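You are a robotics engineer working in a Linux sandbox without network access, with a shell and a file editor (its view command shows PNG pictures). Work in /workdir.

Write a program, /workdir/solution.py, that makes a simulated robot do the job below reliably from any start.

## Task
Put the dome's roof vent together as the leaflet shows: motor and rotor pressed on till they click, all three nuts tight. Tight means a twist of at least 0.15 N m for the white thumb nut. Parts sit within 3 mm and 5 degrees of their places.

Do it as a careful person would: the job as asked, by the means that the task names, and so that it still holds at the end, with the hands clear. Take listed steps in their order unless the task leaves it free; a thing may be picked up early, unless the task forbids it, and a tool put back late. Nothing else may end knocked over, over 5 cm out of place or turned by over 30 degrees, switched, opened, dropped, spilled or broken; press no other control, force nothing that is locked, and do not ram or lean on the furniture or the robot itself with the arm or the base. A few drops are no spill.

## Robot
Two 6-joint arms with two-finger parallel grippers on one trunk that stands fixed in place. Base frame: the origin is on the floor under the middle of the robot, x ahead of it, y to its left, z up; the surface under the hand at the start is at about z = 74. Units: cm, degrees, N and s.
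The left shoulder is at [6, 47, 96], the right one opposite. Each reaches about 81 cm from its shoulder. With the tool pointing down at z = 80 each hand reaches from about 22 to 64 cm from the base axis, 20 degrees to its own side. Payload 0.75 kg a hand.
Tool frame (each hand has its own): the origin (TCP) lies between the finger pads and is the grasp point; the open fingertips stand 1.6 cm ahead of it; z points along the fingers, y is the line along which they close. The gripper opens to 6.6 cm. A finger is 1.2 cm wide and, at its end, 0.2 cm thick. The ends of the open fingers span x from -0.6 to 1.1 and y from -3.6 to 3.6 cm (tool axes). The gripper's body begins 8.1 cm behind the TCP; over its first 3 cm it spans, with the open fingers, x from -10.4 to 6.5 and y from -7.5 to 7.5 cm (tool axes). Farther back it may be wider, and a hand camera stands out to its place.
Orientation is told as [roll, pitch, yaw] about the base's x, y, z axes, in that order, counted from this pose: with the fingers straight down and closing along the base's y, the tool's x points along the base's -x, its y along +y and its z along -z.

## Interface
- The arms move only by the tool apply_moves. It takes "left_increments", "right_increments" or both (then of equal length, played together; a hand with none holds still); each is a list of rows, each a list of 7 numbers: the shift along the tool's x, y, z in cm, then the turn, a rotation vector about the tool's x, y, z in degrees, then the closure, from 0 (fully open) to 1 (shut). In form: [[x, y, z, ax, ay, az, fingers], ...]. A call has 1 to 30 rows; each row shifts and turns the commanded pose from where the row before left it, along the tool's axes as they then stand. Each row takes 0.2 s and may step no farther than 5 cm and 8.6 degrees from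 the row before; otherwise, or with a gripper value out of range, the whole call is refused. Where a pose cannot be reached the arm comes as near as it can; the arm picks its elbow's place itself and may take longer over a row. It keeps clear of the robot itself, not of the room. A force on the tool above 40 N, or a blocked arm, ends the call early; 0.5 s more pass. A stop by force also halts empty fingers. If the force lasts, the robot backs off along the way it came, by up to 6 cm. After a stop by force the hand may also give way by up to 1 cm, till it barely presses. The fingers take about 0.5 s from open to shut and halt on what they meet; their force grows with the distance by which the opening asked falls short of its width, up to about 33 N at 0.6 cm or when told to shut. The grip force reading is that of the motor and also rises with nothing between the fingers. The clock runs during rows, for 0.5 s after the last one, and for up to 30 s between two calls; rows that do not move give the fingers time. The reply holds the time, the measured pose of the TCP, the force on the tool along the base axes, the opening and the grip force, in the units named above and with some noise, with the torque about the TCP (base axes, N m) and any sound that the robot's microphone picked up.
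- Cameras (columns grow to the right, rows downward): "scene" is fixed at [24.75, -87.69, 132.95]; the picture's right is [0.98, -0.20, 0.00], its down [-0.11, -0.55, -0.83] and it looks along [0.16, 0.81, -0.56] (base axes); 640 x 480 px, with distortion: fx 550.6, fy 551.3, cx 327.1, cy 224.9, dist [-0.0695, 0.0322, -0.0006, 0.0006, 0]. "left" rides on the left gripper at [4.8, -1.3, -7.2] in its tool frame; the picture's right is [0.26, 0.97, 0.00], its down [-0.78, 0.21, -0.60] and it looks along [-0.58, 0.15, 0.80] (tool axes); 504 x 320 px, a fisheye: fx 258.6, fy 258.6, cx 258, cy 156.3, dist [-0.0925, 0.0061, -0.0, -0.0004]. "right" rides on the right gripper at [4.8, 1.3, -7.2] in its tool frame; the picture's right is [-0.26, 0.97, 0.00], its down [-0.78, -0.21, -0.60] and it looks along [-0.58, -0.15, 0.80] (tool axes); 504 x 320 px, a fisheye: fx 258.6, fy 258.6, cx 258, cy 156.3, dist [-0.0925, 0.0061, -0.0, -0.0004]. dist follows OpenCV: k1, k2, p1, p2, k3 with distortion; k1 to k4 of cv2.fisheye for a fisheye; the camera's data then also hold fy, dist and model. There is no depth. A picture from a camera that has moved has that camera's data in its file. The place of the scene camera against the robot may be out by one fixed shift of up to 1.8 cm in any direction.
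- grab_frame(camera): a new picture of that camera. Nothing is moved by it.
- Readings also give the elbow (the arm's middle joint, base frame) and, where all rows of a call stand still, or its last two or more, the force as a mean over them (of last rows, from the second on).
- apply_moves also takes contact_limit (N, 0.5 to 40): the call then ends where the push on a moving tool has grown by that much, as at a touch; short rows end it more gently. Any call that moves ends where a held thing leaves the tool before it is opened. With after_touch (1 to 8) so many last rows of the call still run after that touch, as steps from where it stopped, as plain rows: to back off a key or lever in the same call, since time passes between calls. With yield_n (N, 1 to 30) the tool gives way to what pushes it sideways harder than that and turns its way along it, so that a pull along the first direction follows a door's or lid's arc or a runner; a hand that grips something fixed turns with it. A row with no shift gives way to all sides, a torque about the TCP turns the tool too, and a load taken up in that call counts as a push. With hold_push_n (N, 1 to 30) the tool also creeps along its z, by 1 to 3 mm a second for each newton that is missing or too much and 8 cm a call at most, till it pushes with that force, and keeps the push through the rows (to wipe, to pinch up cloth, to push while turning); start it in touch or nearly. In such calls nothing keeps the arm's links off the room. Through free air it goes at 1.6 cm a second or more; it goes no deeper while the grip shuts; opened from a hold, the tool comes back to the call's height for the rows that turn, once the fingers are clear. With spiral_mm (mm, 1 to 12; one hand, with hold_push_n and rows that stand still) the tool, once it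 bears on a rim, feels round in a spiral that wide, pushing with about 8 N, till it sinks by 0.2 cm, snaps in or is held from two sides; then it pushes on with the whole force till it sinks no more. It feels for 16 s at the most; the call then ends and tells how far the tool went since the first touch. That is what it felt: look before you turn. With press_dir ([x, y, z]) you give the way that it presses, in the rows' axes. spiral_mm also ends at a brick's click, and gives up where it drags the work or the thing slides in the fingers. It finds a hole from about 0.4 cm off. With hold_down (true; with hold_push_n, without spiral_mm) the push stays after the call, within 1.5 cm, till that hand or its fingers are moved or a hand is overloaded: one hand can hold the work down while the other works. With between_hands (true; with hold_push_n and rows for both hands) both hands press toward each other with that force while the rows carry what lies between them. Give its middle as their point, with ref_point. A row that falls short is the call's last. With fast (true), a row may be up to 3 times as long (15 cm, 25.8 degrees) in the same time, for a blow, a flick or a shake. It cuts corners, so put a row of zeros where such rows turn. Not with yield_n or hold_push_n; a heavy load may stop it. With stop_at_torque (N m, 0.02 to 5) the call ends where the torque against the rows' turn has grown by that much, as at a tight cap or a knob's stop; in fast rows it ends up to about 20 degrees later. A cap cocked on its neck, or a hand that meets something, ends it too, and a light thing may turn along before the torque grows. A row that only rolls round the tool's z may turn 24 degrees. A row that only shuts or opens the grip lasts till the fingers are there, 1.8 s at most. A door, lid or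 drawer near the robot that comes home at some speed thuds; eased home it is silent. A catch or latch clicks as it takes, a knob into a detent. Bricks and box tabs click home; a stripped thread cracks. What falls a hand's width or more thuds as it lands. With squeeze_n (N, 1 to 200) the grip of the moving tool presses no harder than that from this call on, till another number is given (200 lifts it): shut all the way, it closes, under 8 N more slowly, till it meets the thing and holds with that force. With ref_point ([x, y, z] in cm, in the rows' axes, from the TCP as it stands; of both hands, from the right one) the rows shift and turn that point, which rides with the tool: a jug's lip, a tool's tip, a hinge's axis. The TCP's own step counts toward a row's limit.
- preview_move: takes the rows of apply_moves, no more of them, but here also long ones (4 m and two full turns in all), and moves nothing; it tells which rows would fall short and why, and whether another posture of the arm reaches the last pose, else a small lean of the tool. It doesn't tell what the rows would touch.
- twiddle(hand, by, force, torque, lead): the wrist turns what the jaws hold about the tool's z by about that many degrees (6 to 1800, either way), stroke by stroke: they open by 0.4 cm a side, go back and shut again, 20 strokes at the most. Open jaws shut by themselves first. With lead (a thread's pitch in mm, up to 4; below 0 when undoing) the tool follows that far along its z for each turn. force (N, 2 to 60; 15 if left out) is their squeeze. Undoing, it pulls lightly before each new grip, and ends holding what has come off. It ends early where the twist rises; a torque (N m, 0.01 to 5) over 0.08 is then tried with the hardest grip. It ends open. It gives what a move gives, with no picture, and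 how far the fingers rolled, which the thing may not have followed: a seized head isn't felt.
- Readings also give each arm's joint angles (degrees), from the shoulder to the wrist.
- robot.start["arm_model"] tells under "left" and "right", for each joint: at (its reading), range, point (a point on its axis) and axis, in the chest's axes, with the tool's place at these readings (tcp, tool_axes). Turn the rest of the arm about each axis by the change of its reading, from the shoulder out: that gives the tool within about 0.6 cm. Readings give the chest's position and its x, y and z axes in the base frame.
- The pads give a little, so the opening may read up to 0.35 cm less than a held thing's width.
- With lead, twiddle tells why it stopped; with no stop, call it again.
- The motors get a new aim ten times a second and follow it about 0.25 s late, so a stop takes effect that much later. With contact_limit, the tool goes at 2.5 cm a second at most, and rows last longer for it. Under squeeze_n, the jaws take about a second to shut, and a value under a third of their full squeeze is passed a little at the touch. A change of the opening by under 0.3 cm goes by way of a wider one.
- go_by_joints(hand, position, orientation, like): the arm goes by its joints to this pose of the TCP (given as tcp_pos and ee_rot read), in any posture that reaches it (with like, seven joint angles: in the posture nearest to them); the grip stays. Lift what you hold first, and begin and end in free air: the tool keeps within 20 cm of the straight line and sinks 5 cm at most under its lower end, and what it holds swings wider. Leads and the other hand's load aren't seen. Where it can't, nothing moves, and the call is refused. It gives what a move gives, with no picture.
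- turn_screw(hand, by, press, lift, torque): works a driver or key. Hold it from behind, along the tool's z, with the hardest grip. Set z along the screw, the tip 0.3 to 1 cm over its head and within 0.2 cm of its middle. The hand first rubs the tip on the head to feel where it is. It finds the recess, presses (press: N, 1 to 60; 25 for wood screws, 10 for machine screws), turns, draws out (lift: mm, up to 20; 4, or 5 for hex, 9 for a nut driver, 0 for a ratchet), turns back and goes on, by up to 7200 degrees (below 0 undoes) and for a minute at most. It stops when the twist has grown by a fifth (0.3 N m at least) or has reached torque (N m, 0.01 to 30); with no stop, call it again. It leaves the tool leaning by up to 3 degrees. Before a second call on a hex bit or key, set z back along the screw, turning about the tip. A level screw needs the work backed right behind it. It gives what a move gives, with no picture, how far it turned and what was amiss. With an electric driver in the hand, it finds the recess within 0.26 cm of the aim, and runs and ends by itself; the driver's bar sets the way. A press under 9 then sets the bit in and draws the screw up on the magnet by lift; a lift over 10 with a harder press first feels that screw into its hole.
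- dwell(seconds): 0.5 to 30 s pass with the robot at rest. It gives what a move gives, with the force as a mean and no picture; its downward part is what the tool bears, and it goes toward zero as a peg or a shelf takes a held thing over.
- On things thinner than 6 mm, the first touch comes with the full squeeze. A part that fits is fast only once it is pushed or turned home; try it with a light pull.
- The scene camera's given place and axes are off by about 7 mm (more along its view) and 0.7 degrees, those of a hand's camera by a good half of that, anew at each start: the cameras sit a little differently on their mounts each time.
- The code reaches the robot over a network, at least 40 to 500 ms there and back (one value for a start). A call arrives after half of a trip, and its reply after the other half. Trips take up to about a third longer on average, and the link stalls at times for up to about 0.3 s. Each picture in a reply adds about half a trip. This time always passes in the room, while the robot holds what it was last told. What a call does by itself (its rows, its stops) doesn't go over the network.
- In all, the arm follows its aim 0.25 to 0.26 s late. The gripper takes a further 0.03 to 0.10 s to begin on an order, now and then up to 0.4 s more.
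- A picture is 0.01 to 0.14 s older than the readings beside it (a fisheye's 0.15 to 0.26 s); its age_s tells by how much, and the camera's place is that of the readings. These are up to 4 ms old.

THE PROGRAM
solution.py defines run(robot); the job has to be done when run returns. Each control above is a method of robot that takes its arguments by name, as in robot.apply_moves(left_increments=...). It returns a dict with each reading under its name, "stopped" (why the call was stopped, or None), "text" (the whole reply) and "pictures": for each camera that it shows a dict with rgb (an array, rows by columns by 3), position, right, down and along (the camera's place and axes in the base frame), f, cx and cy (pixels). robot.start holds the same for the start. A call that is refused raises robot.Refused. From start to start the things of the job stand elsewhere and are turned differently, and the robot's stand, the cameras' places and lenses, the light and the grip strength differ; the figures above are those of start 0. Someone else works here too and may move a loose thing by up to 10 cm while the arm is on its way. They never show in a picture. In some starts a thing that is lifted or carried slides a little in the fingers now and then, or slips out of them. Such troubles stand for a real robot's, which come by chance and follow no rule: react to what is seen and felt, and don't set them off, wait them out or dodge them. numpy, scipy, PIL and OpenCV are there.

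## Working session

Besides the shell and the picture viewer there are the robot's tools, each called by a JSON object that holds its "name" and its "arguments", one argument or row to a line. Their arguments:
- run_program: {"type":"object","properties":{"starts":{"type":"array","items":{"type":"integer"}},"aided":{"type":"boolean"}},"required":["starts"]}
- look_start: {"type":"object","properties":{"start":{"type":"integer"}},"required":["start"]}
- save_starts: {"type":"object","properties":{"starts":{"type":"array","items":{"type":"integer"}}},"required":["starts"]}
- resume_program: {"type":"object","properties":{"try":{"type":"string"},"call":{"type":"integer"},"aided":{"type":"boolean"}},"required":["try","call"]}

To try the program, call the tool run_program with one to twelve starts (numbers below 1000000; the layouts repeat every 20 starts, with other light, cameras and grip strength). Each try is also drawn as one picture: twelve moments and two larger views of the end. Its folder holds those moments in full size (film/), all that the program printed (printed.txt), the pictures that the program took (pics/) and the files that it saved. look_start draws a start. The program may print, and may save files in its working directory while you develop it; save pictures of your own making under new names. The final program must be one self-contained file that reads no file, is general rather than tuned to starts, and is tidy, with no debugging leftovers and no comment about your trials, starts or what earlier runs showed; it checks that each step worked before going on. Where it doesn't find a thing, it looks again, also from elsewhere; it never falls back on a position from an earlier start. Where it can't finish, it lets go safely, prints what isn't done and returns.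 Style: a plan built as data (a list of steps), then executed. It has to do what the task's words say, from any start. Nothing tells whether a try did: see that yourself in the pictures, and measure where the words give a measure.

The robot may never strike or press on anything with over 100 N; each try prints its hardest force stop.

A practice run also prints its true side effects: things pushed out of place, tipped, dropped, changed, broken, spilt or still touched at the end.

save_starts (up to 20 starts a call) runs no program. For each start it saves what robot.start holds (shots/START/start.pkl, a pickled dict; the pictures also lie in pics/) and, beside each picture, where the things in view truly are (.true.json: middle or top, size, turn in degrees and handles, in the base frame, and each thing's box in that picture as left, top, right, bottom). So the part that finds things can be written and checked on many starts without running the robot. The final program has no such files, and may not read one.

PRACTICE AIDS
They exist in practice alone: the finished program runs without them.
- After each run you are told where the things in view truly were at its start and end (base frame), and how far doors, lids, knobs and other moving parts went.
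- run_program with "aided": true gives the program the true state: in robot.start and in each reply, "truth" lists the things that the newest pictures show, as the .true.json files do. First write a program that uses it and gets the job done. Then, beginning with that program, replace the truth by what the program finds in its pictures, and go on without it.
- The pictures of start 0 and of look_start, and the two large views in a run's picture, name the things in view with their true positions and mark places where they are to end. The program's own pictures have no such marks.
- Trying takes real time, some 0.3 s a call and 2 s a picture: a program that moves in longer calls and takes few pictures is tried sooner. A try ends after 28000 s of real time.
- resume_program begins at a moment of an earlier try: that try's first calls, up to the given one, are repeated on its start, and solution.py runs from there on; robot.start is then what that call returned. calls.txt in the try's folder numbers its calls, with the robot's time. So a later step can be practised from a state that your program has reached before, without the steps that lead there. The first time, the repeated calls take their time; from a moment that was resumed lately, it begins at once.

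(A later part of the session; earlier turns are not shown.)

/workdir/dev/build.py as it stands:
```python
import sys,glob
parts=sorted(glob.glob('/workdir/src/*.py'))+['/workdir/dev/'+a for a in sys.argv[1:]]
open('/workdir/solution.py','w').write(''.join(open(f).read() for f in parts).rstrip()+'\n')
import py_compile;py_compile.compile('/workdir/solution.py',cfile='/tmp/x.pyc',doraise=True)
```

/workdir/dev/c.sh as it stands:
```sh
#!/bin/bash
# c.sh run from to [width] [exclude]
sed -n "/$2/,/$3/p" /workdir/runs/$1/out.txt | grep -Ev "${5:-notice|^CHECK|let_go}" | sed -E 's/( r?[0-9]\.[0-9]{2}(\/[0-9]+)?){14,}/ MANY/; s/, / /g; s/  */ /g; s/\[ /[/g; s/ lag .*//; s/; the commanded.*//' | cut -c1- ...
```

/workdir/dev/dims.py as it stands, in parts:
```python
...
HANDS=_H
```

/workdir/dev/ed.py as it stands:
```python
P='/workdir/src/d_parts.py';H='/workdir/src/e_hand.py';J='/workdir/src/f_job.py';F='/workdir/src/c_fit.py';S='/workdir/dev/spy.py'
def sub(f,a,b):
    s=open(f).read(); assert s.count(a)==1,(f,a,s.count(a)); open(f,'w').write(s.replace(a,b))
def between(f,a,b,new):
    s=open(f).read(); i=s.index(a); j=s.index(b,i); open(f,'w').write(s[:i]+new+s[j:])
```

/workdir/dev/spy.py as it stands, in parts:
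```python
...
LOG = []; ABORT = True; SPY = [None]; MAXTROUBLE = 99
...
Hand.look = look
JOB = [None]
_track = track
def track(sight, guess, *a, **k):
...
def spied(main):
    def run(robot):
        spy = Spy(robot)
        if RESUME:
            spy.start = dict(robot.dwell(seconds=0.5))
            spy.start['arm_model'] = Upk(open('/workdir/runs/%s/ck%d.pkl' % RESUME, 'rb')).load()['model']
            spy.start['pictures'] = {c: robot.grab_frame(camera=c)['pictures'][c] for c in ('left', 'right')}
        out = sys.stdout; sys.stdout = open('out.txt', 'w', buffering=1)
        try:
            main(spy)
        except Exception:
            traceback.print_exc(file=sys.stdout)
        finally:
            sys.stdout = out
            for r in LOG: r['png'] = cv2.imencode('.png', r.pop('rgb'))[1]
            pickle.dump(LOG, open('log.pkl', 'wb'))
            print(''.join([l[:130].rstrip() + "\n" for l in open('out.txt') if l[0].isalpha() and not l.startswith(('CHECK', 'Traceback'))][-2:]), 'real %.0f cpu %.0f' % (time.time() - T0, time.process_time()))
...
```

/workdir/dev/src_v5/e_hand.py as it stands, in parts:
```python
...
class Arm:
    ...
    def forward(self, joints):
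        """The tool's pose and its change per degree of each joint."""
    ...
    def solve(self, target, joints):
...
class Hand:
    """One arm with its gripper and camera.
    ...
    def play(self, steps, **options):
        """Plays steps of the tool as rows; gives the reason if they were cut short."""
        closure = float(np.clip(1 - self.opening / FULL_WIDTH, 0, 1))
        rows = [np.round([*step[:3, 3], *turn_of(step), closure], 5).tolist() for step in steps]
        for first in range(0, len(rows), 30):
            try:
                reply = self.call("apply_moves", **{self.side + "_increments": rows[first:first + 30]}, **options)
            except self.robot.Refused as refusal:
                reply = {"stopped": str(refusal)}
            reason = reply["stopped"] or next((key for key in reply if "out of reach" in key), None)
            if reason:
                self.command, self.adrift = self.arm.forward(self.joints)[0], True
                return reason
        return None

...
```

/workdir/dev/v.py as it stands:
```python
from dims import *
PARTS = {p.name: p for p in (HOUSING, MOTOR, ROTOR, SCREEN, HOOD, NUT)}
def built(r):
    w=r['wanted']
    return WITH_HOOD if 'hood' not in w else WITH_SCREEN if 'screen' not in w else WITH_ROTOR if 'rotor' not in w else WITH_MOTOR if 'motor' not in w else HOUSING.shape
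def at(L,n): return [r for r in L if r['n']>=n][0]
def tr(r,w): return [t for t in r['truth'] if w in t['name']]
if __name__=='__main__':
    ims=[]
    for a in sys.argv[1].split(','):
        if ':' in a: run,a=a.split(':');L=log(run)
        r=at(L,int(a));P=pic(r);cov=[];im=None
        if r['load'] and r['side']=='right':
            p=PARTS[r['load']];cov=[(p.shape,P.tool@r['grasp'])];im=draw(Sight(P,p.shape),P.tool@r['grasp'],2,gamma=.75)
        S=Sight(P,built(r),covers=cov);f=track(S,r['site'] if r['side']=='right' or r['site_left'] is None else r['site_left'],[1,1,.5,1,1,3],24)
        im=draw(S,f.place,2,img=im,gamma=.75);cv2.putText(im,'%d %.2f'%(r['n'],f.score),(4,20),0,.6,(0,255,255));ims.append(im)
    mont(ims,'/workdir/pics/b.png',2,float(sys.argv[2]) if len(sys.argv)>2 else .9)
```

```bash
cd /workdir; sed -n 1,200p runs/042_start168/moves.txt | awk '$1>=56 && $1<=82' | cut -c1-190; for r in runs/042_*; do echo "$r $(sed -n '/== press the rotor/,/== set the screen/p' $r/out.txt | grep -a 'gauge\|sits\|heard\|press_home' | tail -4 | sed -E 's/ y[-0-9.]+ t\[[^]]*\].*TRUE \[[0-9.]+, [-0-9.]+, ([0-9.]+)\].*/ \1/; s/apply_moves//; s/  */ /g' | tr '\n' ';' | cut -c1-210)"; done
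```

```text
56 74.5 insert/settle/move r ents=1 [48.54, -12.21, 81.94] [-4.1, 0.0, 39.7] F [-0.5, -0.9, -5.0] T [0.15, -0.07, -0.04] w 2.25 29.4 
58 75.8 insert/settle/move r ents=1 [48.46, -12.41, 81.34] [-4.2, -0.1, 39.5] F [2.4, 2.6, 1.7] T [-0.08, 0.04, 0.01] w 2.25 28.5 
60 78.4 set_on/insert/trim r ents=7 [48.46, -12.38, 80.1] [-3.9, 0.0, 39.4] F [0.0, 0.5, 3.0] T [-0.14, 0.17, 0.0] w 2.25 28.7 
62 80.0 touch_down/bear/move r ents=2 [48.47, -12.35, 79.88] [-3.9, -0.2, 39.4] F [-2.3, -2.4, 12.2] T [-0.25, 0.3, -0.02] w 2.25 28.7 
63 80.9 let_go/bear/move r ents=1 [48.44, -12.34, 79.92] [-3.9, -0.1, 39.4] F [-2.4, -2.0, -3.3] T [-0.11, -0.03, 0.02] w 2.25 28.9 
64 82.0 set_on/let_go/grip r ents=1 [48.46, -12.36, 79.94] [-3.9, -0.1, 39.4] F [-0.9, -1.0, -0.9] T [-0.03, 0.11, -0.05] w 3.65 0.0 
65 83.7 set_on/let_go/move r ents=5 [48.47, -12.36, 84.84] [-4.0, 0.0, 39.1] F [0.0, 0.6, -4.5] T [0.1, -0.12, -0.03] w 3.65 0.0 
66 85.0 sits/travel/move r ents=3 [47.06, -13.68, 85.13] [-4.2, 0.1, 39.0] F [6.7, 6.2, -2.2] T [-0.03, 0.06, -0.01] w 6.55 0.1 
68 86.8 press_home/settle/move r ents=3 [48.54, -12.32, 82.69] [-4.4, -0.6, 39.4] F [-8.5, -7.7, 1.8] T [-0.12, 0.09, 0.02] w 1.15 0.3 
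69 87.8 press_home/settle/move r ents=1 [48.27, -12.28, 82.26] [-4.1, 0.1, 39.4] F [-7.1, -6.0, 1.2] T [0.07, -0.17, 0.06] w 1.15 0.1 
70 88.8 press_home/settle/move r ents=1 [48.47, -12.21, 81.6] [-4.1, -0.6, 39.2] F [1.9, 0.8, 2.0] T [-0.08, 0.15, -0.02] w 1.15 0.0 
71 89.8 press_home/settle/move r ents=1 [48.24, -12.53, 81.09] [-4.3, 0.6, 39.4] F [-3.8, -3.4, 0.3] T [0.1, -0.06, -0.03] w 1.15 0.1 
72 90.8 press_home/settle/move r ents=1 [48.23, -12.29, 81.06] [-4.1, 0.1, 39.5] F [3.9, 3.1, -3.4] T [0.04, -0.16, 0.03] w 1.15 0.1 
73 91.7 press_home/settle/move r ents=1 [48.42, -12.31, 81.37] [-4.1, -0.2, 39.4] F [-0.7, -0.1, -4.4] T [0.19, -0.08, -0.01] w 1.15 0.2 
74 93.2 mount/press_home/trim r ents=4 [48.43, -12.28, 80.74] [-4.0, -0.1, 39.3] F [0.8, -0.5, 4.1] T [-0.15, 0.15, -0.02] w 1.15 0.4 
75 94.6 bear_till_click/bear/move r ents=3 [48.45, -12.28, 80.73] [-4.0, -0.2, 39.3] F [-6.7, -6.1, 9.0] T [-0.14, 0.16, -0.05] w 1.15 0.2 
76 96.1 bear_till_click/bear/move r ents=4 [48.46, -12.27, 80.72] [-4.0, -0.2, 39.3] F [-7.2, -6.3, 12.5] T [-0.24, 0.25, -0.03] w 1.15 0.3 
77 97.9 bear_till_click/bear/move r ents=5 [48.47, -12.27, 80.72] [-4.0, -0.2, 39.3] F [-6.5, -6.1, 16.8] T [-0.33, 0.39, -0.07] w 1.15 0.0 
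78 99.8 bear_till_click/bear/move r ents=6 [48.48, -12.26, 80.71] [-4.0, -0.2, 39.3] F [-9.4, -7.7, 18.4] T [-0.35, 0.4, -0.04] w 1.15 0.9 
79 102.0 bear_till_click/bear/move r ents=7 [48.49, -12.26, 80.72] [-4.0, -0.2, 39.2] F [-13.8, -12.3, 20.6] T [-0.36, 0.38, -0.03] w 1.15 0.5 
80 104.3 bear_till_click/bear/move r ents=8 [48.76, -12.05, 80.81] [-4.0, -1.0, 39.2] F [-10.9, -9.7, 25.7] T [-0.38, 0.49, -0.06] w 1.15 0.4 {'heard': 'pop'}
81 106.0 mount/press_home/move r ents=4 [48.88, -11.97, 84.74] [-4.1, -1.2, 38.6] F [-0.7, -0.7, -5.0] T [0.15, -0.09, -0.03] w 1.15 0.0 
82 107.5 sits/travel/move r ents=3 [47.09, -13.19, 85.34] [-4.2, 0.3, 39.3] F [8.7, 7.7, -0.4] T [-0.06, 0.17, -0.02] w 6.6 0.0 
runs/042_start149  82 gauge [-0.23 0.16 4.75] 79.7; 86 gauge [-0.01 0. 3.5 ] 78.5; ! 87 101.5 {'heard': 'snap'}; 93 sits [ 0.02 -0.02 3.27] 78.3;
runs/042_start160  71 gauge [ 0. -0.04 4.75] 79.7; 73 gauge [ 0.06 -0.01 3.4 ] 78.4; ! 74 95.2 {'heard': 'snap'}; 79 sits [ 0.01 -0.01 3.26] 78.3;
runs/042_start161  72 gauge [-0.09 -0. 4.69] 79.6; 74 gauge [ 0.02 -0.02 3.4 ] 78.4; ! 75 102.7 {'heard': 'snap'}; 80 sits [ 0.01 -0.02 3.28] 78.3;
runs/042_start162  67 gauge [-0.02 0. 4.78] 79.8; 69 gauge [-0. 0.01 3.41] 78.4; ! 70 82.6 {'heard': 'snap'}; 76 sits [ 0.02 -0.02 3.28] 78.3;
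runs/042_start163  67 gauge [-0.05 -0.01 4.45] 79.4; 69 gauge [-0.02 -0.04 3.38] 78.4; ! 70 76.1 {'heard': 'snap'}; 76 sits [ 0.01 -0.01 3.26] 78.3;
runs/042_start164  80 gauge [-0.06 -0.06 4.48] 79.5; ! 81 84.0 {'heard': 'snap'}; 82 gauge [ 0.06 -0.04 3.36] 78.3; 88 sits [ 0.02 -0.01 3.27] 78.3;
runs/042_start165  72 gauge [-0.14 0.01 4.66] 79.6; 76 gauge [ 0.03 -0.04 3.37] 78.4; ! 77 135.4 {'heard': 'snap'}; 82 sits [ 0.01 -0.02 3.27] 78.3;
runs/042_start166  71 gauge [-0.09 0.03 4.69] 79.6; ! 72 79.4 {'heard': 'snap'}; 73 gauge [ 0.03 -0.02 3.34] 78.3; 79 sits [ 0.01 -0.02 3.28] 78.3;
runs/042_start167  81 gauge [-0.01 0.02 4.82] 79.8; 83 gauge [ 0.04 -0.05 3.41] 78.4; ! 84 124.6 {'heard': 'snap'}; 89 sits [ 0. -0.02 3.28] 78.3;
runs/042_start168  124 sits [ 0.02 -0.01 3.34] 78.4; 131 sits [ 0.02 -0. 3.35] 78.4;> 131 170.7 press_home 5.28; 146 sits [ 0.01 -0.01 3.37] 78.4;
runs/042_start170  64 gauge [0.17 0.05 4.67] 79.9; 69 gauge [-0.01 -0.03 3.68] 78.6; ! 70 72.5 {'heard': 'snap'}; 76 sits [ 0.02 -0.02 3.27] 78.3;
runs/042_start171  63 gauge [0.03 0.04 4.63] 79.6; 65 gauge [-0. 0.02 3.39] 78.3; ! 66 107.6 {'heard': 'snap'}; 71 sits [ 0.02 -0.02 3.28] 78.3;
```

```bash
cd /workdir; for r in runs/04[012]_* runs/038*; do echo "$(basename $r) $(grep -a -B1 "heard" $r/moves.txt | grep -v '^--' | head -4 | sed -E "s/^([0-9]+) [0-9.]+ ([a-z_]+).*F \[([^]]*)\] T \[[^]]*\] w ([0-9.]+) [0-9.]+ ?(.*)/\1 \2 [\3] w\4 \5/; s/bear_till_click/btc/; s/\{'heard': //" | tr '\n' ';' | cut -c1-220)"; done
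```

```text
040_start101 36 set_on [-6.2, -5.3, 2.1] w3.08 ;38 touch_down [2.8, 1.8, 10.4] w3.08 'snap'};61 set_on [2.1, 1.8, 3.8] w2.25 ;63 touch_down [0.2, 1.5, 11.9] w2.25 'snap'};
040_start105 29 touch_down [-2.9, -2.4, 5.9] w3.07 ;30 touch_down [-10.4, -8.6, 9.7] w3.07 'snap'};66 touch_down [-7.3, -4.2, 3.0] w2.24 ;67 touch_down [-6.5, -4.7, 9.1] w2.24 'snap'};
040_start111 30 set_on [-1.4, -0.8, 4.5] w3.04 ;32 touch_down [-3.0, -2.1, 12.7] w3.04 'snap'};58 set_on [-6.9, -4.6, 2.6] w2.26 ;60 touch_down [2.4, 1.5, 9.3] w2.26 'snap'};
040_start115 
040_start123 53 set_on [-0.3, -0.4, 2.4] w3.04 ;55 touch_down [0.2, 0.5, 7.8] w3.04 'snap'};78 set_on [0.9, 1.9, 3.6] w2.27 ;80 touch_down [0.4, -0.5, 12.6] w2.27 'snap'};
040_start124 35 touch_down [0.4, 0.7, 5.2] w3.06 ;36 btc [0.4, -1.1, 8.8] w3.06 'snap'};63 set_on [1.4, 0.0, 3.0] w2.24 ;65 touch_down [-4.1, -5.1, 6.4] w2.24 'snap'};
040_start127 44 touch_down [2.7, 2.0, 6.3] w3.05 ;45 touch_down [-9.3, -9.0, 7.6] w3.05 'snap'};74 touch_down [3.1, 1.3, 4.2] w2.26 ;75 touch_down [-0.5, -0.1, 7.3] w2.26 'snap'};
040_start133 28 touch_down [-1.4, -0.7, 7.5] w3.04 ;29 btc [-7.1, -6.3, 11.2] w3.04 'snap'};62 touch_down [-2.9, -2.3, 3.3] w2.23 ;63 touch_down [-3.0, -3.5, 11.2] w2.23 'snap'};
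040_start136 49 set_on [4.1, 1.7, 1.8] w3.05 ;51 touch_down [5.1, 4.1, 11.6] w3.05 'snap'};79 set_on [0.1, 2.2, 4.4] w2.24 ;81 touch_down [2.6, 2.5, 15.2] w2.24 'snap'};
040_start137 29 set_on [1.4, 0.5, 2.7] w3.05 ;31 touch_down [0.8, 0.4, 9.8] w3.05 'snap'};52 insert [1.6, 0.6, 2.7] w2.24 ;54 set_on [3.4, 1.6, 2.7] w2.24 'snap'};
040_start138 80 touch_down [-5.6, -3.3, 5.7] w3.02 ;81 touch_down [-4.3, -3.1, 8.3] w3.02 'snap'};109 set_on [1.0, -0.2, 4.5] w2.24 ;111 touch_down [-3.0, -3.0, 12.3] w2.24 'snap'};
040_start139 29 set_on [1.6, -0.1, 2.9] w3.03 ;31 touch_down [-5.4, -3.9, 5.5] w3.03 'snap'};57 set_on [1.1, 1.2, 4.3] w2.25 ;59 touch_down [-0.6, -0.6, 11.6] w2.25 'snap'};
041_start140 36 set_on [-3.9, -3.0, 2.2] w3.04 ;38 touch_down [-2.3, -1.2, 6.0] w3.04 'snap'};60 set_on [1.4, 1.7, 2.4] w2.24 ;62 touch_down [0.8, 0.1, 11.9] w2.24 'snap'};
041_start141 52 touch_down [1.1, 1.4, 6.2] w3.06 ;53 btc [-6.1, -4.4, 7.1] w3.06 'snap'};93 press_home [3.1, 2.7, -0.3] w1.06 ;94 mount [0.0, 0.1, 6.7] w1.06 'snap'};
041_start142 39 btc [-6.0, -4.9, 12.1] w3.04 ;40 btc [-2.1, -3.6, 9.0] w3.04 'snap'};75 touch_down [-1.9, -1.8, 2.9] w2.22 ;76 touch_down [-0.2, -0.9, 10.5] w2.22 'snap'};
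041_start143 48 touch_down [-7.6, -5.4, 6.4] w3.05 ;49 btc [-5.2, -4.2, 8.2] w3.05 'snap'};80 set_on [-2.1, -0.8, 2.9] w2.24 ;82 touch_down [-2.6, -1.9, 11.7] w2.24 'snap'};
041_start144 26 set_on [-9.1, -5.9, 5.1] w3.04 ;28 touch_down [-14.4, -11.4, 11.4] w3.04 'snap'};63 set_on [-3.9, -3.0, 3.5] w2.23 ;65 touch_down [-0.8, -0.3, 11.0] w2.23 'snap'};
041_start145 29 set_on [-2.7, -1.5, 1.9] w3.04 ;31 touch_down [-0.7, -3.1, 8.2] w3.04 'snap'};61 touch_down [-0.2, 0.0, 3.0] w2.23 ;62 touch_down [-0.7, 0.4, 8.6] w2.23 'snap'};
041_start146 38 set_on [-0.9, 0.0, 1.6] w3.08 ;40 touch_down [3.3, 2.4, 10.3] w3.08 'snap'};
041_start147 53 btc [2.5, 2.6, 2.1] w3.06 ;54 btc [1.4, 0.6, 13.7] w3.06 'snap'};74 set_on [0.5, 0.9, 3.7] w2.24 ;76 touch_down [-0.4, -0.5, 9.3] w2.24 'snap'};
041_start148 32 touch_down [0.7, 1.4, 5.7] w3.04 ;33 touch_down [-3.4, -2.7, 7.8] w3.04 'snap'};65 set_on [0.9, 1.0, 4.0] w2.24 ;67 touch_down [-7.1, -6.5, 10.2] w2.23 'snap'};
041_start149 
041_start150 33 set_on [-5.6, -4.7, 2.6] w3.03 ;35 touch_down [-13.4, -11.1, 9.4] w3.03 'snap'};62 set_on [-0.3, 0.3, 4.2] w2.24 ;64 touch_down [-4.9, -4.0, 10.3] w2.24 'snap'};
041_start151 30 set_on [-0.1, -0.3, 0.5] w3.04 ;32 touch_down [-0.3, -0.1, 9.0] w3.04 'snap'};69 fetch [0.3, 1.0, -0.5] w2.24 ;71 set_on [-7.5, -4.9, 0.4] w3.44 'thud'};
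042_start149 37 touch_down [0.2, -0.2, 5.8] w3.06 ;38 btc [-0.8, -2.3, 12.2] w3.06 'snap'};85 set_on [1.9, 0.6, 3.6] w2.24 ;87 touch_down [-1.9, -1.6, 6.8] w2.24 'snap'};
042_start160 42 touch_down [1.8, 1.4, 4.2] w3.07 ;43 touch_down [0.7, 2.0, 4.3] w3.07 'snap'};72 set_on [-0.3, -0.7, 3.1] w2.26 ;74 touch_down [4.1, 1.2, 13.3] w2.26 'snap'};
042_start161 35 set_on [1.1, 1.9, 1.9] w3.08 ;37 touch_down [-5.6, -4.2, 9.8] w3.08 'snap'};73 set_on [1.8, 1.8, 2.4] w2.24 ;75 touch_down [2.7, 1.6, 13.4] w2.24 'snap'};
042_start162 33 set_on [2.1, 1.6, 2.5] w3.04 ;35 touch_down [-2.0, -2.8, 10.2] w3.04 'snap'};68 set_on [2.1, 1.3, 3.5] w2.24 ;70 touch_down [-4.0, -4.1, 8.7] w2.24 'snap'};
042_start163 38 touch_down [-0.3, -0.6, 5.2] w3.04 ;39 touch_down [-6.1, -5.7, 10.5] w3.04 'snap'};68 set_on [1.1, -0.2, 4.2] w2.26 ;70 touch_down [-4.2, -4.1, 10.0] w2.26 'snap'};
042_start164 39 btc [-13.5, -11.1, 20.3] w3.04 ;40 btc [-20.2, -17.1, 22.6] w3.04 'snap'};41 let_go [-1.3, -2.6, 5.0] w3.04 ;42 set_on [1.2, -0.1, 1.0] w4.44 'pop'};
042_start165 36 set_on [-1.6, -2.4, 1.7] w3.07 ;38 touch_down [-7.8, -4.7, 7.6] w3.07 'snap'};75 set_on [0.6, 0.5, 3.0] w2.24 ;77 touch_down [1.8, 2.4, 14.0] w2.24 'snap'};
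042_start166 49 btc [-1.6, -0.4, 6.6] w3.04 ;50 btc [-1.2, -2.7, 12.6] w3.04 'snap'};70 insert [2.3, 0.8, 2.7] w2.22 ;72 set_on [-3.5, -3.0, 3.7] w2.22 'snap'};
042_start167 55 btc [-4.7, -3.2, 4.4] w3.04 ;56 btc [-4.6, -4.5, 17.6] w3.04 'snap'};82 set_on [-0.6, -1.5, 3.1] w2.24 ;84 touch_down [4.2, 3.1, 13.9] w2.24 'snap'};
042_start168 33 btc [-11.5, -8.1, 15.0] w3.05 ;34 btc [-8.6, -6.3, 9.9] w3.05 'snap'};79 btc [-13.8, -12.3, 20.6] w1.15 ;80 btc [-10.9, -9.7, 25.7] w1.15 'pop'};
042_start170 29 set_on [-4.8, -4.4, 3.9] w3.04 ;31 touch_down [-1.3, -1.3, 11.3] w3.04 'snap'};68 set_on [2.4, 2.8, 2.8] w2.25 ;70 touch_down [3.2, 2.5, 4.2] w2.25 'snap'};
042_start171 28 touch_down [-4.8, -4.6, 6.5] w3.04 ;29 btc [-10.6, -8.6, 9.0] w3.04 'snap'};64 set_on [2.7, 3.5, 4.2] w2.23 ;66 touch_down [-2.0, -2.2, 7.5] w2.23 'snap'};
038_start100 33 touch_down [-3.2, -3.9, 10.8] w3.06 ;34 btc [5.8, 4.1, 10.3] w3.06 'snap'};64 touch_down [-0.1, -0.3, 4.5] w2.23 ;65 touch_down [1.1, 1.0, 16.0] w2.23 'snap'};
038_start101 98 touch_down [-1.4, -1.7, 5.0] w3.05 ;99 touch_down [4.2, 1.3, 14.5] w3.05 'snap'};129 set_on [0.9, 0.3, 4.5] w2.25 ;131 touch_down [-2.8, -3.7, 11.9] w2.25 'snap'};
038_start102 34 touch_down [-0.5, -0.2, 4.2] w3.04 ;35 touch_down [-2.6, -2.2, 7.8] w3.04 'snap'};67 touch_down [-8.6, -6.4, 3.3] w2.23 ;68 touch_down [-4.3, -2.7, 11.4] w2.23 'snap'};
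038_start105 32 touch_down [-2.8, -3.4, 2.9] w3.07 ;33 touch_down [-7.4, -6.6, 10.6] w3.07 'snap'};61 set_on [-1.5, 0.1, 2.6] w2.24 ;63 touch_down [1.6, 1.8, 12.5] w2.24 'snap'};
038_start106 45 set_on [-1.2, -1.2, 2.6] w3.06 ;47 touch_down [-1.9, -0.9, 7.1] w3.06 'snap'};72 set_on [-3.0, -1.9, 3.5] w2.23 ;74 touch_down [-6.6, -5.1, 7.5] w2.24 'snap'};
038_start108 32 touch_down [-1.5, -1.9, 6.1] w3.05 ;33 touch_down [-5.5, -4.7, 9.8] w3.05 'snap'};65 set_on [1.5, 2.1, 3.9] w2.24 ;67 touch_down [1.1, 1.6, 13.4] w2.24 'snap'};
038_start109 65 touch_down [1.6, 1.0, 5.1] w3.08 ;66 touch_down [-8.1, -6.0, 7.0] w3.08 'snap'};96 set_on [0.3, 0.9, 3.3] w2.23 ;98 touch_down [-0.9, -1.9, 11.8] w2.23 'snap'};
038_start110 28 set_on [-3.9, -2.8, 2.3] w3.02 ;30 touch_down [-9.6, -8.3, 8.3] w3.02 'snap'};
038_start111 32 set_on [-9.1, -6.9, 3.0] w3.04 ;34 touch_down [-7.4, -6.0, 10.6] w3.04 'snap'};57 insert [-8.9, -6.1, 0.2] w2.26 ;59 set_on [-2.9, -2.1, 6.1] w2.26 'snap'};
038_start112 34 btc [-9.5, -7.1, 13.0] w3.07 ;35 btc [-10.4, -7.0, 11.4] w3.07 'snap'};60 touch_down [-4.8, -4.1, 3.3] w2.27 ;61 touch_down [1.8, 1.6, 13.7] w2.27 'snap'};
038_start114 40 set_on [1.4, 0.6, 2.4] w3.02 ;42 touch_down [-5.1, -4.3, 9.9] w3.02 'snap'};78 set_on [0.9, 0.8, 3.9] w2.24 ;80 touch_down [-0.4, -0.4, 12.4] w2.24 'snap'};
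038_start115 38 touch_down [-1.6, -0.6, 7.4] w3.04 ;39 touch_down [-8.0, -6.0, 11.6] w3.04 'snap'};71 set_on [3.4, 2.5, 2.8] w2.24 ;73 touch_down [3.1, 2.8, 3.7] w2.24 'snap'};
```

```bash
cd /workdir; dev/c.sh 042_start164 "insert" "== press the rotor" 200 | head -14; cat runs/042_start164/moves.txt | awk '$1>=30 && $1<=60' | cut -c1-190; grep -a "pop" runs/*/moves.txt | cut -c1-200; sed -n 58,66p runs/042_start168/calls.txt | cut -c1-250
```

```text
> 21 29.8 insert [0. 0. 0.] 27.11 0.25
 22 gauge [0.18 0.07 9.12] y96.4 t[-0.8 0.7] 0.88/74 0.84/244 G [0.38 0.02 2.5 ] [0.2 -0.2] TRUE [48.2 -14.3 84.8] y-91 t1 | [48.2 -14.2 77.8] y-90 t0 
 24 gauge [-0.18 -0.01 3.05] y96.3 t[0.3 0.1] 0.81/73 0.76/230 G [0.39 0.04 2.45] [0.4 -0.4] TRUE [48.3 -14.1 78.5] y-92 t0 | [48.2 -14.2 77.8] y-90 t0 
 31 gauge [-0.22 0.07 1.99] y96.3 t[0.2 -0.1] 0.78/73 0.77/215 G [0.4 0.04 2.42] [0.4 -0.4] TRUE [48.4 -14.0 77.6] y-92 t0 | [48.2 -14.2 77.8] y-90 t0 
 33 gauge [-0.12 -0.05 2.07] y96.4 t[-0.2 0. ] 0.81/73 0.77/218 G [0.4 0.04 2.42] [0.4 -0.4] TRUE [48.2 -14.1 77.7] y-92 t0 | [48.2 -14.2 77.8] y-90 t0 
 35 gauge [0.03 -0.08 0.9 ] y96.3 t[-1.1 0.5] 0.84/62 0.76/207 G [0.39 0.04 2.46] [0.5 -0.6] TRUE [48.1 -14.3 76.6] y-92 t1 | [48.1 -14.3 77.8] y-90 t0 
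 ! 40 46.1 apply_moves {'heard': 'snap'}
 ! 42 47.9 apply_moves {'heard': 'pop'}
 45 sits [-0.01 -0. 0.89] y-0.0 t[-0. -0.] 0.83/326 TRUE [48.2 -14.2 76.6] y-90 t0 | [48.2 -14.2 77.8] y-89 t0 
> 45 51.0 press_home 3.32
 ! 51 57.4 apply_moves {'heard': 'snap'}
 54 sits [0.01 -0.01 0.79] y0.0 t[0.1 -0.1] 0.85/335 TRUE [48.2 -14.2 76.5] y-90 t0 | [48.2 -14.2 77.8] y-89 t0 
== press the rotor onto the shaft till it clicks
> 70 75.9 insert [0. 0. 0.] 27.89 0.60
30 36.4 insert/settle/move r ents=1 [48.84, -14.21, 78.42] [-2.3, 2.5, 27.6] F [7.0, 4.6, -1.2] T [-0.08, 0.17, 0.0] w 3.04 33.0 
32 37.3 insert/settle/trim r ents=1 [48.73, -14.24, 78.52] [-2.3, 3.0, 27.6] F [-7.6, -5.7, -0.6] T [0.07, -0.16, 0.03] w 3.04 33.4 
34 39.1 set_on/insert/trim r ents=5 [48.55, -14.4, 77.38] [-2.6, 3.9, 27.6] F [-5.3, -4.3, 2.6] T [-0.14, 0.11, 0.0] w 3.04 32.2 
36 40.2 touch_down/bear/move r ents=2 [48.62, -14.36, 77.36] [-2.6, 3.7, 27.8] F [-12.3, -10.1, 10.7] T [0.14, -0.06, 0.04] w 3.04 32.4 
37 41.4 bear_till_click/bear/move r ents=3 [48.63, -14.36, 77.35] [-2.5, 3.7, 27.9] F [-4.8, -5.4, 12.8] T [0.08, 0.12, 0.03] w 3.04 33.4 
38 42.8 bear_till_click/bear/move r ents=4 [48.64, -14.36, 77.34] [-2.5, 3.7, 28.0] F [-6.1, -4.9, 17.6] T [-0.07, 0.36, 0.07] w 3.04 32.5 
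39 44.3 bear_till_click/bear/move r ents=5 [48.65, -14.35, 77.34] [-2.4, 3.7, 28.2] F [-13.5, -11.1, 20.3] T [0.09, 0.26, 0.05] w 3.04 33.2 
40 46.1 bear_till_click/bear/move r ents=6 [48.74, -14.34, 77.3] [-2.3, 3.6, 28.5] F [-20.2, -17.1, 22.6] T [0.41, 0.07, 0.12] w 3.04 32.7 {'heard': 'snap'}
41 46.9 let_go/bear/move r ents=1 [48.77, -14.31, 77.29] [-2.2, 3.7, 28.6] F [-1.3, -2.6, 5.0] T [0.47, -0.05, 0.06] w 3.04 33.2 
42 47.9 set_on/let_go/grip r ents=1 [48.76, -14.23, 77.35] [-2.3, 3.6, 28.6] F [1.2, -0.1, 1.0] T [-0.06, 0.1, 0.0] w 4.44 0.0 {'heard': 'pop'}
43 49.4 set_on/let_go/move r ents=5 [48.76, -14.24, 81.78] [-2.5, 4.5, 28.5] F [-1.3, -0.7, -3.5] T [0.08, -0.15, -0.02] w 4.44 0.1 
44 51.0 sits/travel/move r ents=5 [46.72, -15.39, 84.66] [-1.7, 3.3, 28.0] F [5.8, 5.5, 0.7] T [-0.06, 0.18, 0.0] w 6.6 0.1 
46 52.5 press_home/settle/move r ents=4 [48.7, -14.53, 80.53] [-2.0, 2.2, 28.7] F [-7.8, -6.4, 1.0] T [-0.1, 0.14, -0.01] w 1.12 0.1 
47 53.3 press_home/settle/move r ents=1 [48.8, -14.4, 79.55] [-1.8, 2.1, 28.4] F [-8.8, -6.3, 1.6] T [-0.17, 0.1, 0.02] w 1.12 0.0 
48 54.1 press_home/settle/move r ents=1 [48.79, -14.35, 79.4] [-1.7, 2.1, 28.4] F [-7.7, -6.3, 1.2] T [0.09, -0.12, -0.04] w 1.12 0.0 
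49 54.9 press_home/settle/trim r ents=1 [48.73, -14.43, 79.33] [-1.8, 2.4, 28.4] F [-3.3, -3.0, -1.1] T [0.16, -0.11, -0.03] w 1.12 0.0 
50 56.2 mount/press_home/trim r ents=3 [48.75, -14.53, 78.83] [-2.0, 2.4, 28.5] F [0.0, 0.6, 3.1] T [-0.1, 0.05, 0.0] w 1.12 0.1 
51 57.4 bear_till_click/bear/move r ents=3 [48.77, -14.52, 78.73] [-1.9, 2.2, 28.5] F [-4.2, -3.0, 8.2] T [-0.11, 0.12, -0.01] w 1.12 0.1 {'heard': 'snap'}
52 58.8 mount/press_home/move r ents=4 [48.76, -14.51, 82.27] [-1.9, 2.6, 28.4] F [-0.5, -0.5, -4.7] T [0.15, -0.12, -0.01] w 1.12 0.0 
53 60.2 sits/travel/move r ents=4 [47.14, -15.37, 85.22] [-2.1, 2.7, 28.4] F [8.8, 6.6, 0.2] T [-0.09, 0.16, -0.01] w 6.6 0.0 
55 63.3 take/travel/move r ents=12 [31.71, -36.62, 83.17] [-0.6, 1.8, 23.9] F [5.0, 3.6, -1.5] T [-0.04, 0.16, -0.03] w 6.6 0.0 
57 65.0 take/travel/move r ents=4 [34.56, -36.2, 79.13] [-0.7, 2.8, 23.8] F [-3.1, -1.4, 2.5] T [-0.04, 0.18, 0.01] w 5.0 0.1 
58 65.8 take/settle/move r ents=1 [35.04, -36.08, 79.08] [-0.6, 2.3, 24.4] F [-5.4, -2.6, 1.3] T [-0.02, -0.02, 0.02] w 5.0 0.1 
60 67.0 take/settle/move r ents=2 [35.31, -35.78, 76.98] [-0.6, 2.5, 24.3] F [-5.1, -1.5, 2.4] T [-0.1, 0.14, 0.03] w 5.0 0.0 
runs/006_start0/moves.txt:75 68.3 apply_m r {'right_increments': 1} [48.54, -13.98, 77.33] [-2.4, 1.5, 38.9] F [2.5, 0.9, -1.6] T [0.19, -0.26, 0.0] w 3.06 33.2 {'heard': 'pop'}
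runs/042_start164/moves.txt:42 47.9 set_on/let_go/grip r ents=1 [48.76, -14.23, 77.35] [-2.3, 3.6, 28.6] F [1.2, -0.1, 1.0] T [-0.06, 0.1, 0.0] w 4.44 0.0 {'heard': 'pop'}
runs/042_start168/moves.txt:80 104.3 bear_till_click/bear/move r ents=8 [48.76, -12.05, 80.81] [-4.0, -1.0, 39.2] F [-10.9, -9.7, 25.7] T [-0.38, 0.49, -0.06] w 1.15 0.4 {'heard': 'pop'}
58 75.8 s apply_moves
59 76.0 s grab_frame
60 78.4 s apply_moves
61 78.7 s grab_frame
62 80.0 s apply_moves
63 80.9 s apply_moves
64 82.0 s apply_moves
65 83.7 s apply_moves
66 85.0 s apply_moves
```

```bash
cd /workdir; cat > solution.py <<'E'
def run(robot):
    print('START', robot.start.get('heard'), robot.start['text'][-200:])
    r = robot.grab_frame(camera='right'); print('GRAB', list(r), r['text'][:300], [t for t in r['truth'] if 'rotor' in t['name'] or 'motor' in t['name']])
    r = robot.dwell(seconds=0.5); print(r.get('heard'))
    r = robot.apply_moves(right_increments=[[0,0,-0.25,0,0,0,1]]*8); print(r.get('heard'), r['right_tcp_pos'], r['right_ft_force'])
    r = robot.grab_frame(camera='right'); print([(t['name'], t['centre'], t['foot_top_z']) for t in r['truth'] if 'rotor' in t['name'] or 'motor' in t['name'] or 'housing' in t['name']])
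E
```

```text
(no output)
```

{"name": "resume_program", "arguments": {
  "try": "042_start168",
  "call": 63,
  "aided": true
}}

```text
start 168: the program ran to its end; ended at 85 s after 4 calls; force stops 0; side effects: wv rotor is still touched; picture: runs/043_start168/film.png
truly, at the start (base frame, cm): vent housing middle [47.9, -13.0, 77.8], turned -86.0 degrees; insect screen middle [50.3, -36.7, 75.4], turned -94.0 degrees; solar hood middle [50.7, 5.8, 75.0], turned -90.0 degrees; fan motor middle [28.2, -17.8, 75.7], turned -121.0 degrees; fan rotor middle [34.0, -28.4, 75.0], turned -79.0 degrees; white thumb nut middle [37.3, 13.5, 74.8], turned -113.0 degrees; white thumb nut middle [31.2, 1.3, 74.8], turned -75.0 degrees; white thumb nut middle [28.6, -6.3, 74.8], turned -116.0 degrees; green mosaic pane middle [54.7, -52.9, 79.4], turned 0.0 degrees; vent leaflet middle [72.0, -31.2, 87.3], turned -90.0 degrees; brass post middle [40.7, -59.2, 79.8], turned -90.0 degrees; yellow mosaic pane middle [54.7, -56.5, 79.4], turned 0.0 degrees; brass post middle [35.7, -59.2, 79.8], turned -90.0 degrees; purple mosaic pane middle [54.7, -60.1, 79.4], turned 0.0 degrees; brass post middle [40.7, -64.2, 79.8], turned -90.0 degrees; brass post middle [35.7, -64.2, 79.8], turned -90.0 degrees
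truly, at the end (base frame, cm): vent housing middle [47.6, -13.2, 78.1], turned -86.0 degrees; insect screen middle [50.3, -36.7, 75.4], turned -94.0 degrees; solar hood middle [50.7, 5.8, 75.0], turned -90.0 degrees; fan motor middle [47.6, -13.2, 76.8], turned -136.0 degrees; fan rotor middle [47.6, -13.1, 78.6], turned -76.0 degrees; white thumb nut middle [37.3, 13.5, 74.8], turned -113.0 degrees; white thumb nut middle [31.2, 1.3, 74.8], turned -75.0 degrees; white thumb nut middle [28.6, -6.3, 74.8], turned -116.0 degrees; vent leaflet middle [72.0, -31.2, 87.3], turned -90.0 degrees; green mosaic pane middle [54.7, -52.9, 79.4], turned 0.0 degrees; dome door middle [33.8, 69.4, 100.2], turned to 0.0 degrees (shut 0.0, open 95.0); yellow mosaic pane middle [54.7, -56.5, 79.4], turned 0.0 degrees
truly, parts that move: dome door turns from 0 (shut) to 95 (open) degrees: 0 at the start, 0 to 0 on the way, 0 at the end
START None ight_elbow: [26.29, -29.51, 110.71]
right joints allow a turn about the tool's z of: [170.0, -170.0]
chest position: [0.01, 0.01, 95.99]
chest axes: [[1.0, 0.0, 0.0], [0.0, 1.0, 0.0], [0.0, 0.0, 1.0]]
GRAB ['stopped', 'text', 'taken', 'truth', 'pictures'] taken [{'name': 'fan motor', 'centre': [48.0, -12.9, 76.5], 'size': [3.2, 3.2, 3.5], 'yaw': -137.0, 'tilt': 0, 'foot_top_z': [74.7, 78.3]}, {'name': 'fan rotor', 'centre': [48.0, -12.8, 78.3], 'size': [8.3, 8.8, 2.0], 'yaw': -76.0, 'tilt': 0, 'foot_top_z': [77.3, 79.3]}]
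None
None [48.07, -12.68, 80.17] [-1.4, -2.6, -6.6]
[('vent housing', [47.6, -13.2, 78.1], [74.1, 82.2]), ('fan motor', [47.6, -13.2, 76.8], [75.0, 78.6]), ('fan rotor', [47.6, -13.1, 78.6], [77.5, 79.8])]
```

```bash
cd /workdir/dev; python3 - <<'E'
from ed import *
sub(S,'''JOB = [None]
''','''JOB = [None]; JL = []
_call = Hand.call
def call(self, control, **k):
    r = _call(self, control, **k)
    if control == 'apply_moves' and not self.adrift:
        jac = self.arm.forward(self.joints)[1]
        tau = np.degrees(jac[:3]).T @ np.array(r[self.side + '_ft_force']) / 100 + jac[3:].T @ np.array(r[self.side + '_torque'])
        JL.append((self.side, self.robot.n, self.arm.solve(self.command, self.joints) - self.joints, tau, self.joints, self.force))
    return r
Hand.call = call
''')
sub(S,'''            pickle.dump(LOG,''','''            pickle.dump(JL, open('joints.pkl', 'wb')); pickle.dump(LOG,''')
E
echo "ATTEMPTS = 4; LAST = 1" > opt.py; cd ..; python3 dev/build.py spy.py opt.py; python3 -c "import solution"
```

```text
(no output)
```

{"name": "run_program", "arguments": {
  "starts": [164,168],
  "aided": true
}}

```text
start 164: the program ran to its end; ended at 40 s after 33 calls; force stops 0; side effects: none; picture: runs/044_start164/film.png
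truly, at the start (base frame, cm): vent housing middle [48.2, -14.2, 77.8], turned -90.0 degrees; insect screen middle [52.7, -33.6, 75.4], turned -91.0 degrees; solar hood middle [50.7, 5.8, 75.0], turned -90.0 degrees; fan motor middle [28.0, -18.3, 75.7], turned -65.0 degrees; fan rotor middle [34.7, -35.8, 75.0], turned -119.0 degrees; white thumb nut middle [39.8, -1.0, 74.8], turned -95.0 degrees; white thumb nut middle [32.0, 1.0, 74.8], turned -80.0 degrees; white thumb nut middle [31.4, -5.7, 74.8], turned -67.0 degrees; brass post middle [35.7, -59.2, 79.8], turned -90.0 degrees; brass post middle [40.7, -59.2, 79.8], turned -90.0 degrees; green mosaic pane middle [54.7, -52.9, 79.4], turned 0.0 degrees; vent leaflet middle [72.0, -31.2, 87.3], turned -90.0 degrees
truly, at the end (base frame, cm): vent housing middle [48.1, -14.2, 77.8], turned -90.0 degrees; insect screen middle [52.7, -33.6, 75.4], turned -91.0 degrees; solar hood middle [50.7, 5.8, 75.0], turned -90.0 degrees; fan motor middle [48.1, -14.2, 76.5], turned -91.0 degrees; fan rotor middle [34.7, -35.8, 75.0], turned -119.0 degrees; white thumb nut middle [39.8, -1.0, 74.8], turned -95.0 degrees; white thumb nut middle [32.0, 1.0, 74.8], turned -80.0 degrees; white thumb nut middle [31.4, -5.7, 74.8], turned -67.0 degrees; vent leaflet middle [72.0, -31.2, 87.3], turned -90.0 degrees; green mosaic pane middle [54.7, -52.9, 79.4], turned 0.0 degrees; dome door middle [33.8, 69.4, 100.2], turned to 0.0 degrees (shut 0.0, open 95.0); yellow mosaic pane middle [54.7, -56.5, 79.4], turned 0.0 degrees
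truly, parts that move: dome door turns from 0 (shut) to 95 (open) degrees: 0 at the start, 0 to 0 on the way, 0 at the end
The vent is put together.
 real 62 cpu 7

start 168: the program ran to its end; ended at 62 s after 49 calls; force stops 0; side effects: none; picture: runs/044_start168/film.png
truly, at the start (base frame, cm): vent housing middle [47.9, -13.0, 77.8], turned -86.0 degrees; insect screen middle [50.3, -36.7, 75.4], turned -94.0 degrees; solar hood middle [50.7, 5.8, 75.0], turned -90.0 degrees; fan motor middle [28.2, -17.8, 75.7], turned -121.0 degrees; fan rotor middle [34.0, -28.4, 75.0], turned -79.0 degrees; white thumb nut middle [37.3, 13.5, 74.8], turned -113.0 degrees; white thumb nut middle [31.2, 1.3, 74.8], turned -75.0 degrees; white thumb nut middle [28.6, -6.3, 74.8], turned -116.0 degrees; green mosaic pane middle [54.7, -52.9, 79.4], turned 0.0 degrees; vent leaflet middle [72.0, -31.2, 87.3], turned -90.0 degrees; brass post middle [40.7, -59.2, 79.8], turned -90.0 degrees; yellow mosaic pane middle [54.7, -56.5, 79.4], turned 0.0 degrees; brass post middle [35.7, -59.2, 79.8], turned -90.0 degrees; purple mosaic pane middle [54.7, -60.1, 79.4], turned 0.0 degrees; brass post middle [40.7, -64.2, 79.8], turned -90.0 degrees; brass post middle [35.7, -64.2, 79.8], turned -90.0 degrees
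truly, at the end (base frame, cm): vent housing middle [48.0, -12.9, 77.8], turned -86.0 degrees; insect screen middle [50.3, -36.7, 75.4], turned -94.0 degrees; solar hood middle [50.7, 5.8, 75.0], turned -90.0 degrees; fan motor middle [48.0, -12.9, 76.5], turned -136.0 degrees; fan rotor middle [34.0, -28.4, 75.0], turned -79.0 degrees; white thumb nut middle [37.3, 13.5, 74.8], turned -113.0 degrees; white thumb nut middle [31.2, 1.3, 74.8], turned -75.0 degrees; white thumb nut middle [28.6, -6.3, 74.8], turned -116.0 degrees; vent leaflet middle [72.0, -31.2, 87.3], turned -90.0 degrees; green mosaic pane middle [54.7, -52.9, 79.4], turned 0.0 degrees; dome door middle [33.8, 69.4, 100.2], turned to 0.0 degrees (shut 0.0, open 95.0); yellow mosaic pane middle [54.7, -56.5, 79.4], turned 0.0 degrees
truly, parts that move: dome door turns from 0 (shut) to 95 (open) degrees: 0 at the start, 0 to 0 on the way, 0 at the end
The vent is put together.
 real 91 cpu 7
```

```bash
cd /workdir/dev; cat > t32.py <<'E'
import pickle,numpy as np,sys,glob
np.set_printoptions(precision=3,suppress=True,linewidth=170)
for run in sorted(glob.glob('/workdir/runs/%s*'%sys.argv[1])):
    JL=[j for j in pickle.load(open(run+'/joints.pkl','rb')) if j[0]=='right']
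    d=np.array([j[2] for j in JL]);t=np.array([j[3] for j in JL]);q=np.array([j[4] for j in JL])
    near=np.abs(np.diff(q[:,:5],axis=0)).max(1)<4
    dd=np.diff(d,axis=0)[near];dt=np.diff(t,axis=0)[near]
    k=(dd*dt).sum(0)/(dd*dd).sum(0)
    print(run[-8:],near.sum(),'Nm/deg',k,'res',(dt-k*dd).std(0),'off',np.median(d-t/k,0))
E
python3 t32.py 044
```

```text
start164 9 Nm/deg [-0.829 -1.845 -4.337 -0.158 -0.262  0.06 ] res [0.448 1.931 1.438 0.127 0.623 0.041] off [-0.186 -0.175  0.135 -0.277  0.639 -0.195]
start168 21 Nm/deg [-0.748 -2.391 -4.345  0.091 -0.048  0.02 ] res [0.367 1.825 1.375 0.115 1.111 0.043] off [ 0.164 -0.795  0.209  0.735 -1.76   0.533]
```

```bash
cd /workdir/dev; cat > t32.py <<'E'
from v import *
arm=HANDS['right'].arm
for run in sorted(glob.glob('/workdir/runs/%s*'%sys.argv[1])):
    JL=[j for j in pickle.load(open(run+'/joints.pkl','rb')) if j[0]=='right']
    d=np.array([j[2] for j in JL]);t=np.array([j[3] for j in JL]);q=np.array([j[4] for j in JL]);F=np.array([j[5] for j in JL])
    tf=np.array([np.degrees(arm.forward(a)[1][:3]).T@f/100 for a,f in zip(q,F)])
    near=np.abs(np.diff(q[:,:5],axis=0)).max(1)<4
    for name,tt in (('F+T',t),('F',tf),('F-T',2*tf-t)):
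        dd=np.diff(d,axis=0)[near];dt=np.diff(tt,axis=0)[near]
        k=(dd*dt).sum(0)/(dd*dd).sum(0)
        print(run[-8:],name,'Nm/deg',k,'res',(dt-k*dd).std(0))
for j,a in zip(JL[-18:],tf[-18:]): print(j[1],j[2].round(2),j[3].round(2),j[5])
E
python3 t32.py 044
```

```text
start164 F+T Nm/deg [-0.829 -1.845 -4.337 -0.158 -0.262  0.06 ] res [0.448 1.931 1.438 0.127 0.623 0.041]
start164 F Nm/deg [-0.69  -1.968 -4.828 -0.134  0.139  0.   ] res [0.48  1.939 1.484 0.187 0.71  0.   ]
start164 F-T Nm/deg [-0.55  -2.092 -5.318 -0.11   0.541 -0.06 ] res [0.513 1.965 1.551 0.274 0.823 0.041]
start168 F+T Nm/deg [-0.748 -2.391 -4.345  0.091 -0.048  0.02 ] res [0.367 1.825 1.375 0.115 1.111 0.043]
start168 F Nm/deg [-0.762 -2.524 -4.654  0.277  0.379 -0.   ] res [0.38  1.864 1.411 0.134 1.157 0.   ]
start168 F-T Nm/deg [-0.776 -2.657 -4.962  0.462  0.807 -0.02 ] res [0.398 1.914 1.464 0.173 1.215 0.043]
25 [-0.02 -0.42 -0.07  0.78 -0.29 -0.3 ] [-0.07  0.96  1.4  -0.05  0.84 -0.07] [-2.8 -2.6 -0.4]
27 [-0.03  1.03  0.27  0.53 -0.44 -0.31] [ 0.14 -5.42 -2.42 -0.11  0.39 -0.02] [-0.9 -0.4 10.6]
29 [-0.12 -2.36 -0.26  0.51  0.11 -0.1 ] [ 0.1   2.32  1.2   0.04 -0.07  0.  ] [-0.5 -0.2 -4.4]
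31 [ 0.16 -2.06  0.66  0.05 -0.47  0.33] [ 0.29  0.32 -2.01  0.11 -1.86  0.04] [ 7.1  6.6 -3.5]
32 [ 0.16 -2.11  0.65  0.13 -0.37  0.34] [-0.39  0.83 -0.97 -0.12 -1.24 -0.02] [ 5.1  3.2 -3.5]
33 [ 0.14 -2.22  0.8   0.4  -0.22 -0.1 ] [ 0.09  0.57 -1.71  0.   -1.85 -0.01] [ 6.4  5.4 -4. ]
34 [ 0.16 -2.3   0.86  0.37 -0.55 -0.3 ] [ 0.   -0.13 -2.46 -0.11 -2.06 -0.  ] [ 8.2  6.7 -3. ]
35 [ 0.22 -2.44  0.82  0.26 -0.42  0.38] [ 0.5   0.81 -1.67  0.08 -1.79 -0.  ] [ 6.5  6.5 -4.3]
36 [ 0.14 -2.53  0.75  0.42 -0.06  0.04] [ 0.    0.31 -2.71 -0.02 -2.54 -0.02] [ 9.6  7.8 -4.6]
38 [-0.21 -2.46  0.19  0.67 -0.43 -0.09] [0.63 2.66 1.54 0.23 0.06 0.01] [-1.7  0.1 -4.8]
40 [ 0.03  0.49  1.08  0.41 -1.05 -0.07] [ 0.68 -4.33 -1.77  0.16  0.51  0.01] [-1.8  0.2  8.8]
42 [ 0.01  0.5   0.93  0.41 -0.93 -0.07] [ 0.01  0.36  0.9  -0.01  0.74 -0.02] [-2.1 -1.7  0.6]
43 [ 0.02  0.36  0.69  0.46 -0.5  -0.09] [ 0.16 -2.76 -1.92 -0.06 -0.35 -0.03] [2.  2.  4.5]
44 [ 0.    0.71  0.7   0.33 -0.86 -0.04] [ 0.24 -5.04 -2.4  -0.01  0.21 -0.03] [-0.4  0.2  9.6]
45 [ 0.02 -1.02  0.3   0.44 -0.22 -0.08] [ 0.16 -0.24  0.09 -0.03  0.07  0.06] [-1.3 -0.6  0.5]
46 [ 0.05 -1.02  0.32  0.23 -0.24  0.05] [-0.21  0.54  0.16 -0.12 -0.07 -0.03] [ 0.7  0.  -1.1]
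47 [ 0.02 -2.14 -0.48  0.39  0.16 -0.16] [ 0.13  2.82  1.6   0.08  0.03 -0.01] [-0.8 -0.4 -5.2]
48 [-0.01 -1.42  0.52  0.32 -0.07 -0.1 ] [ 0.35 -1.03 -2.67 -0.07 -1.71 -0.02] [6.8 6.4 0.4]
```

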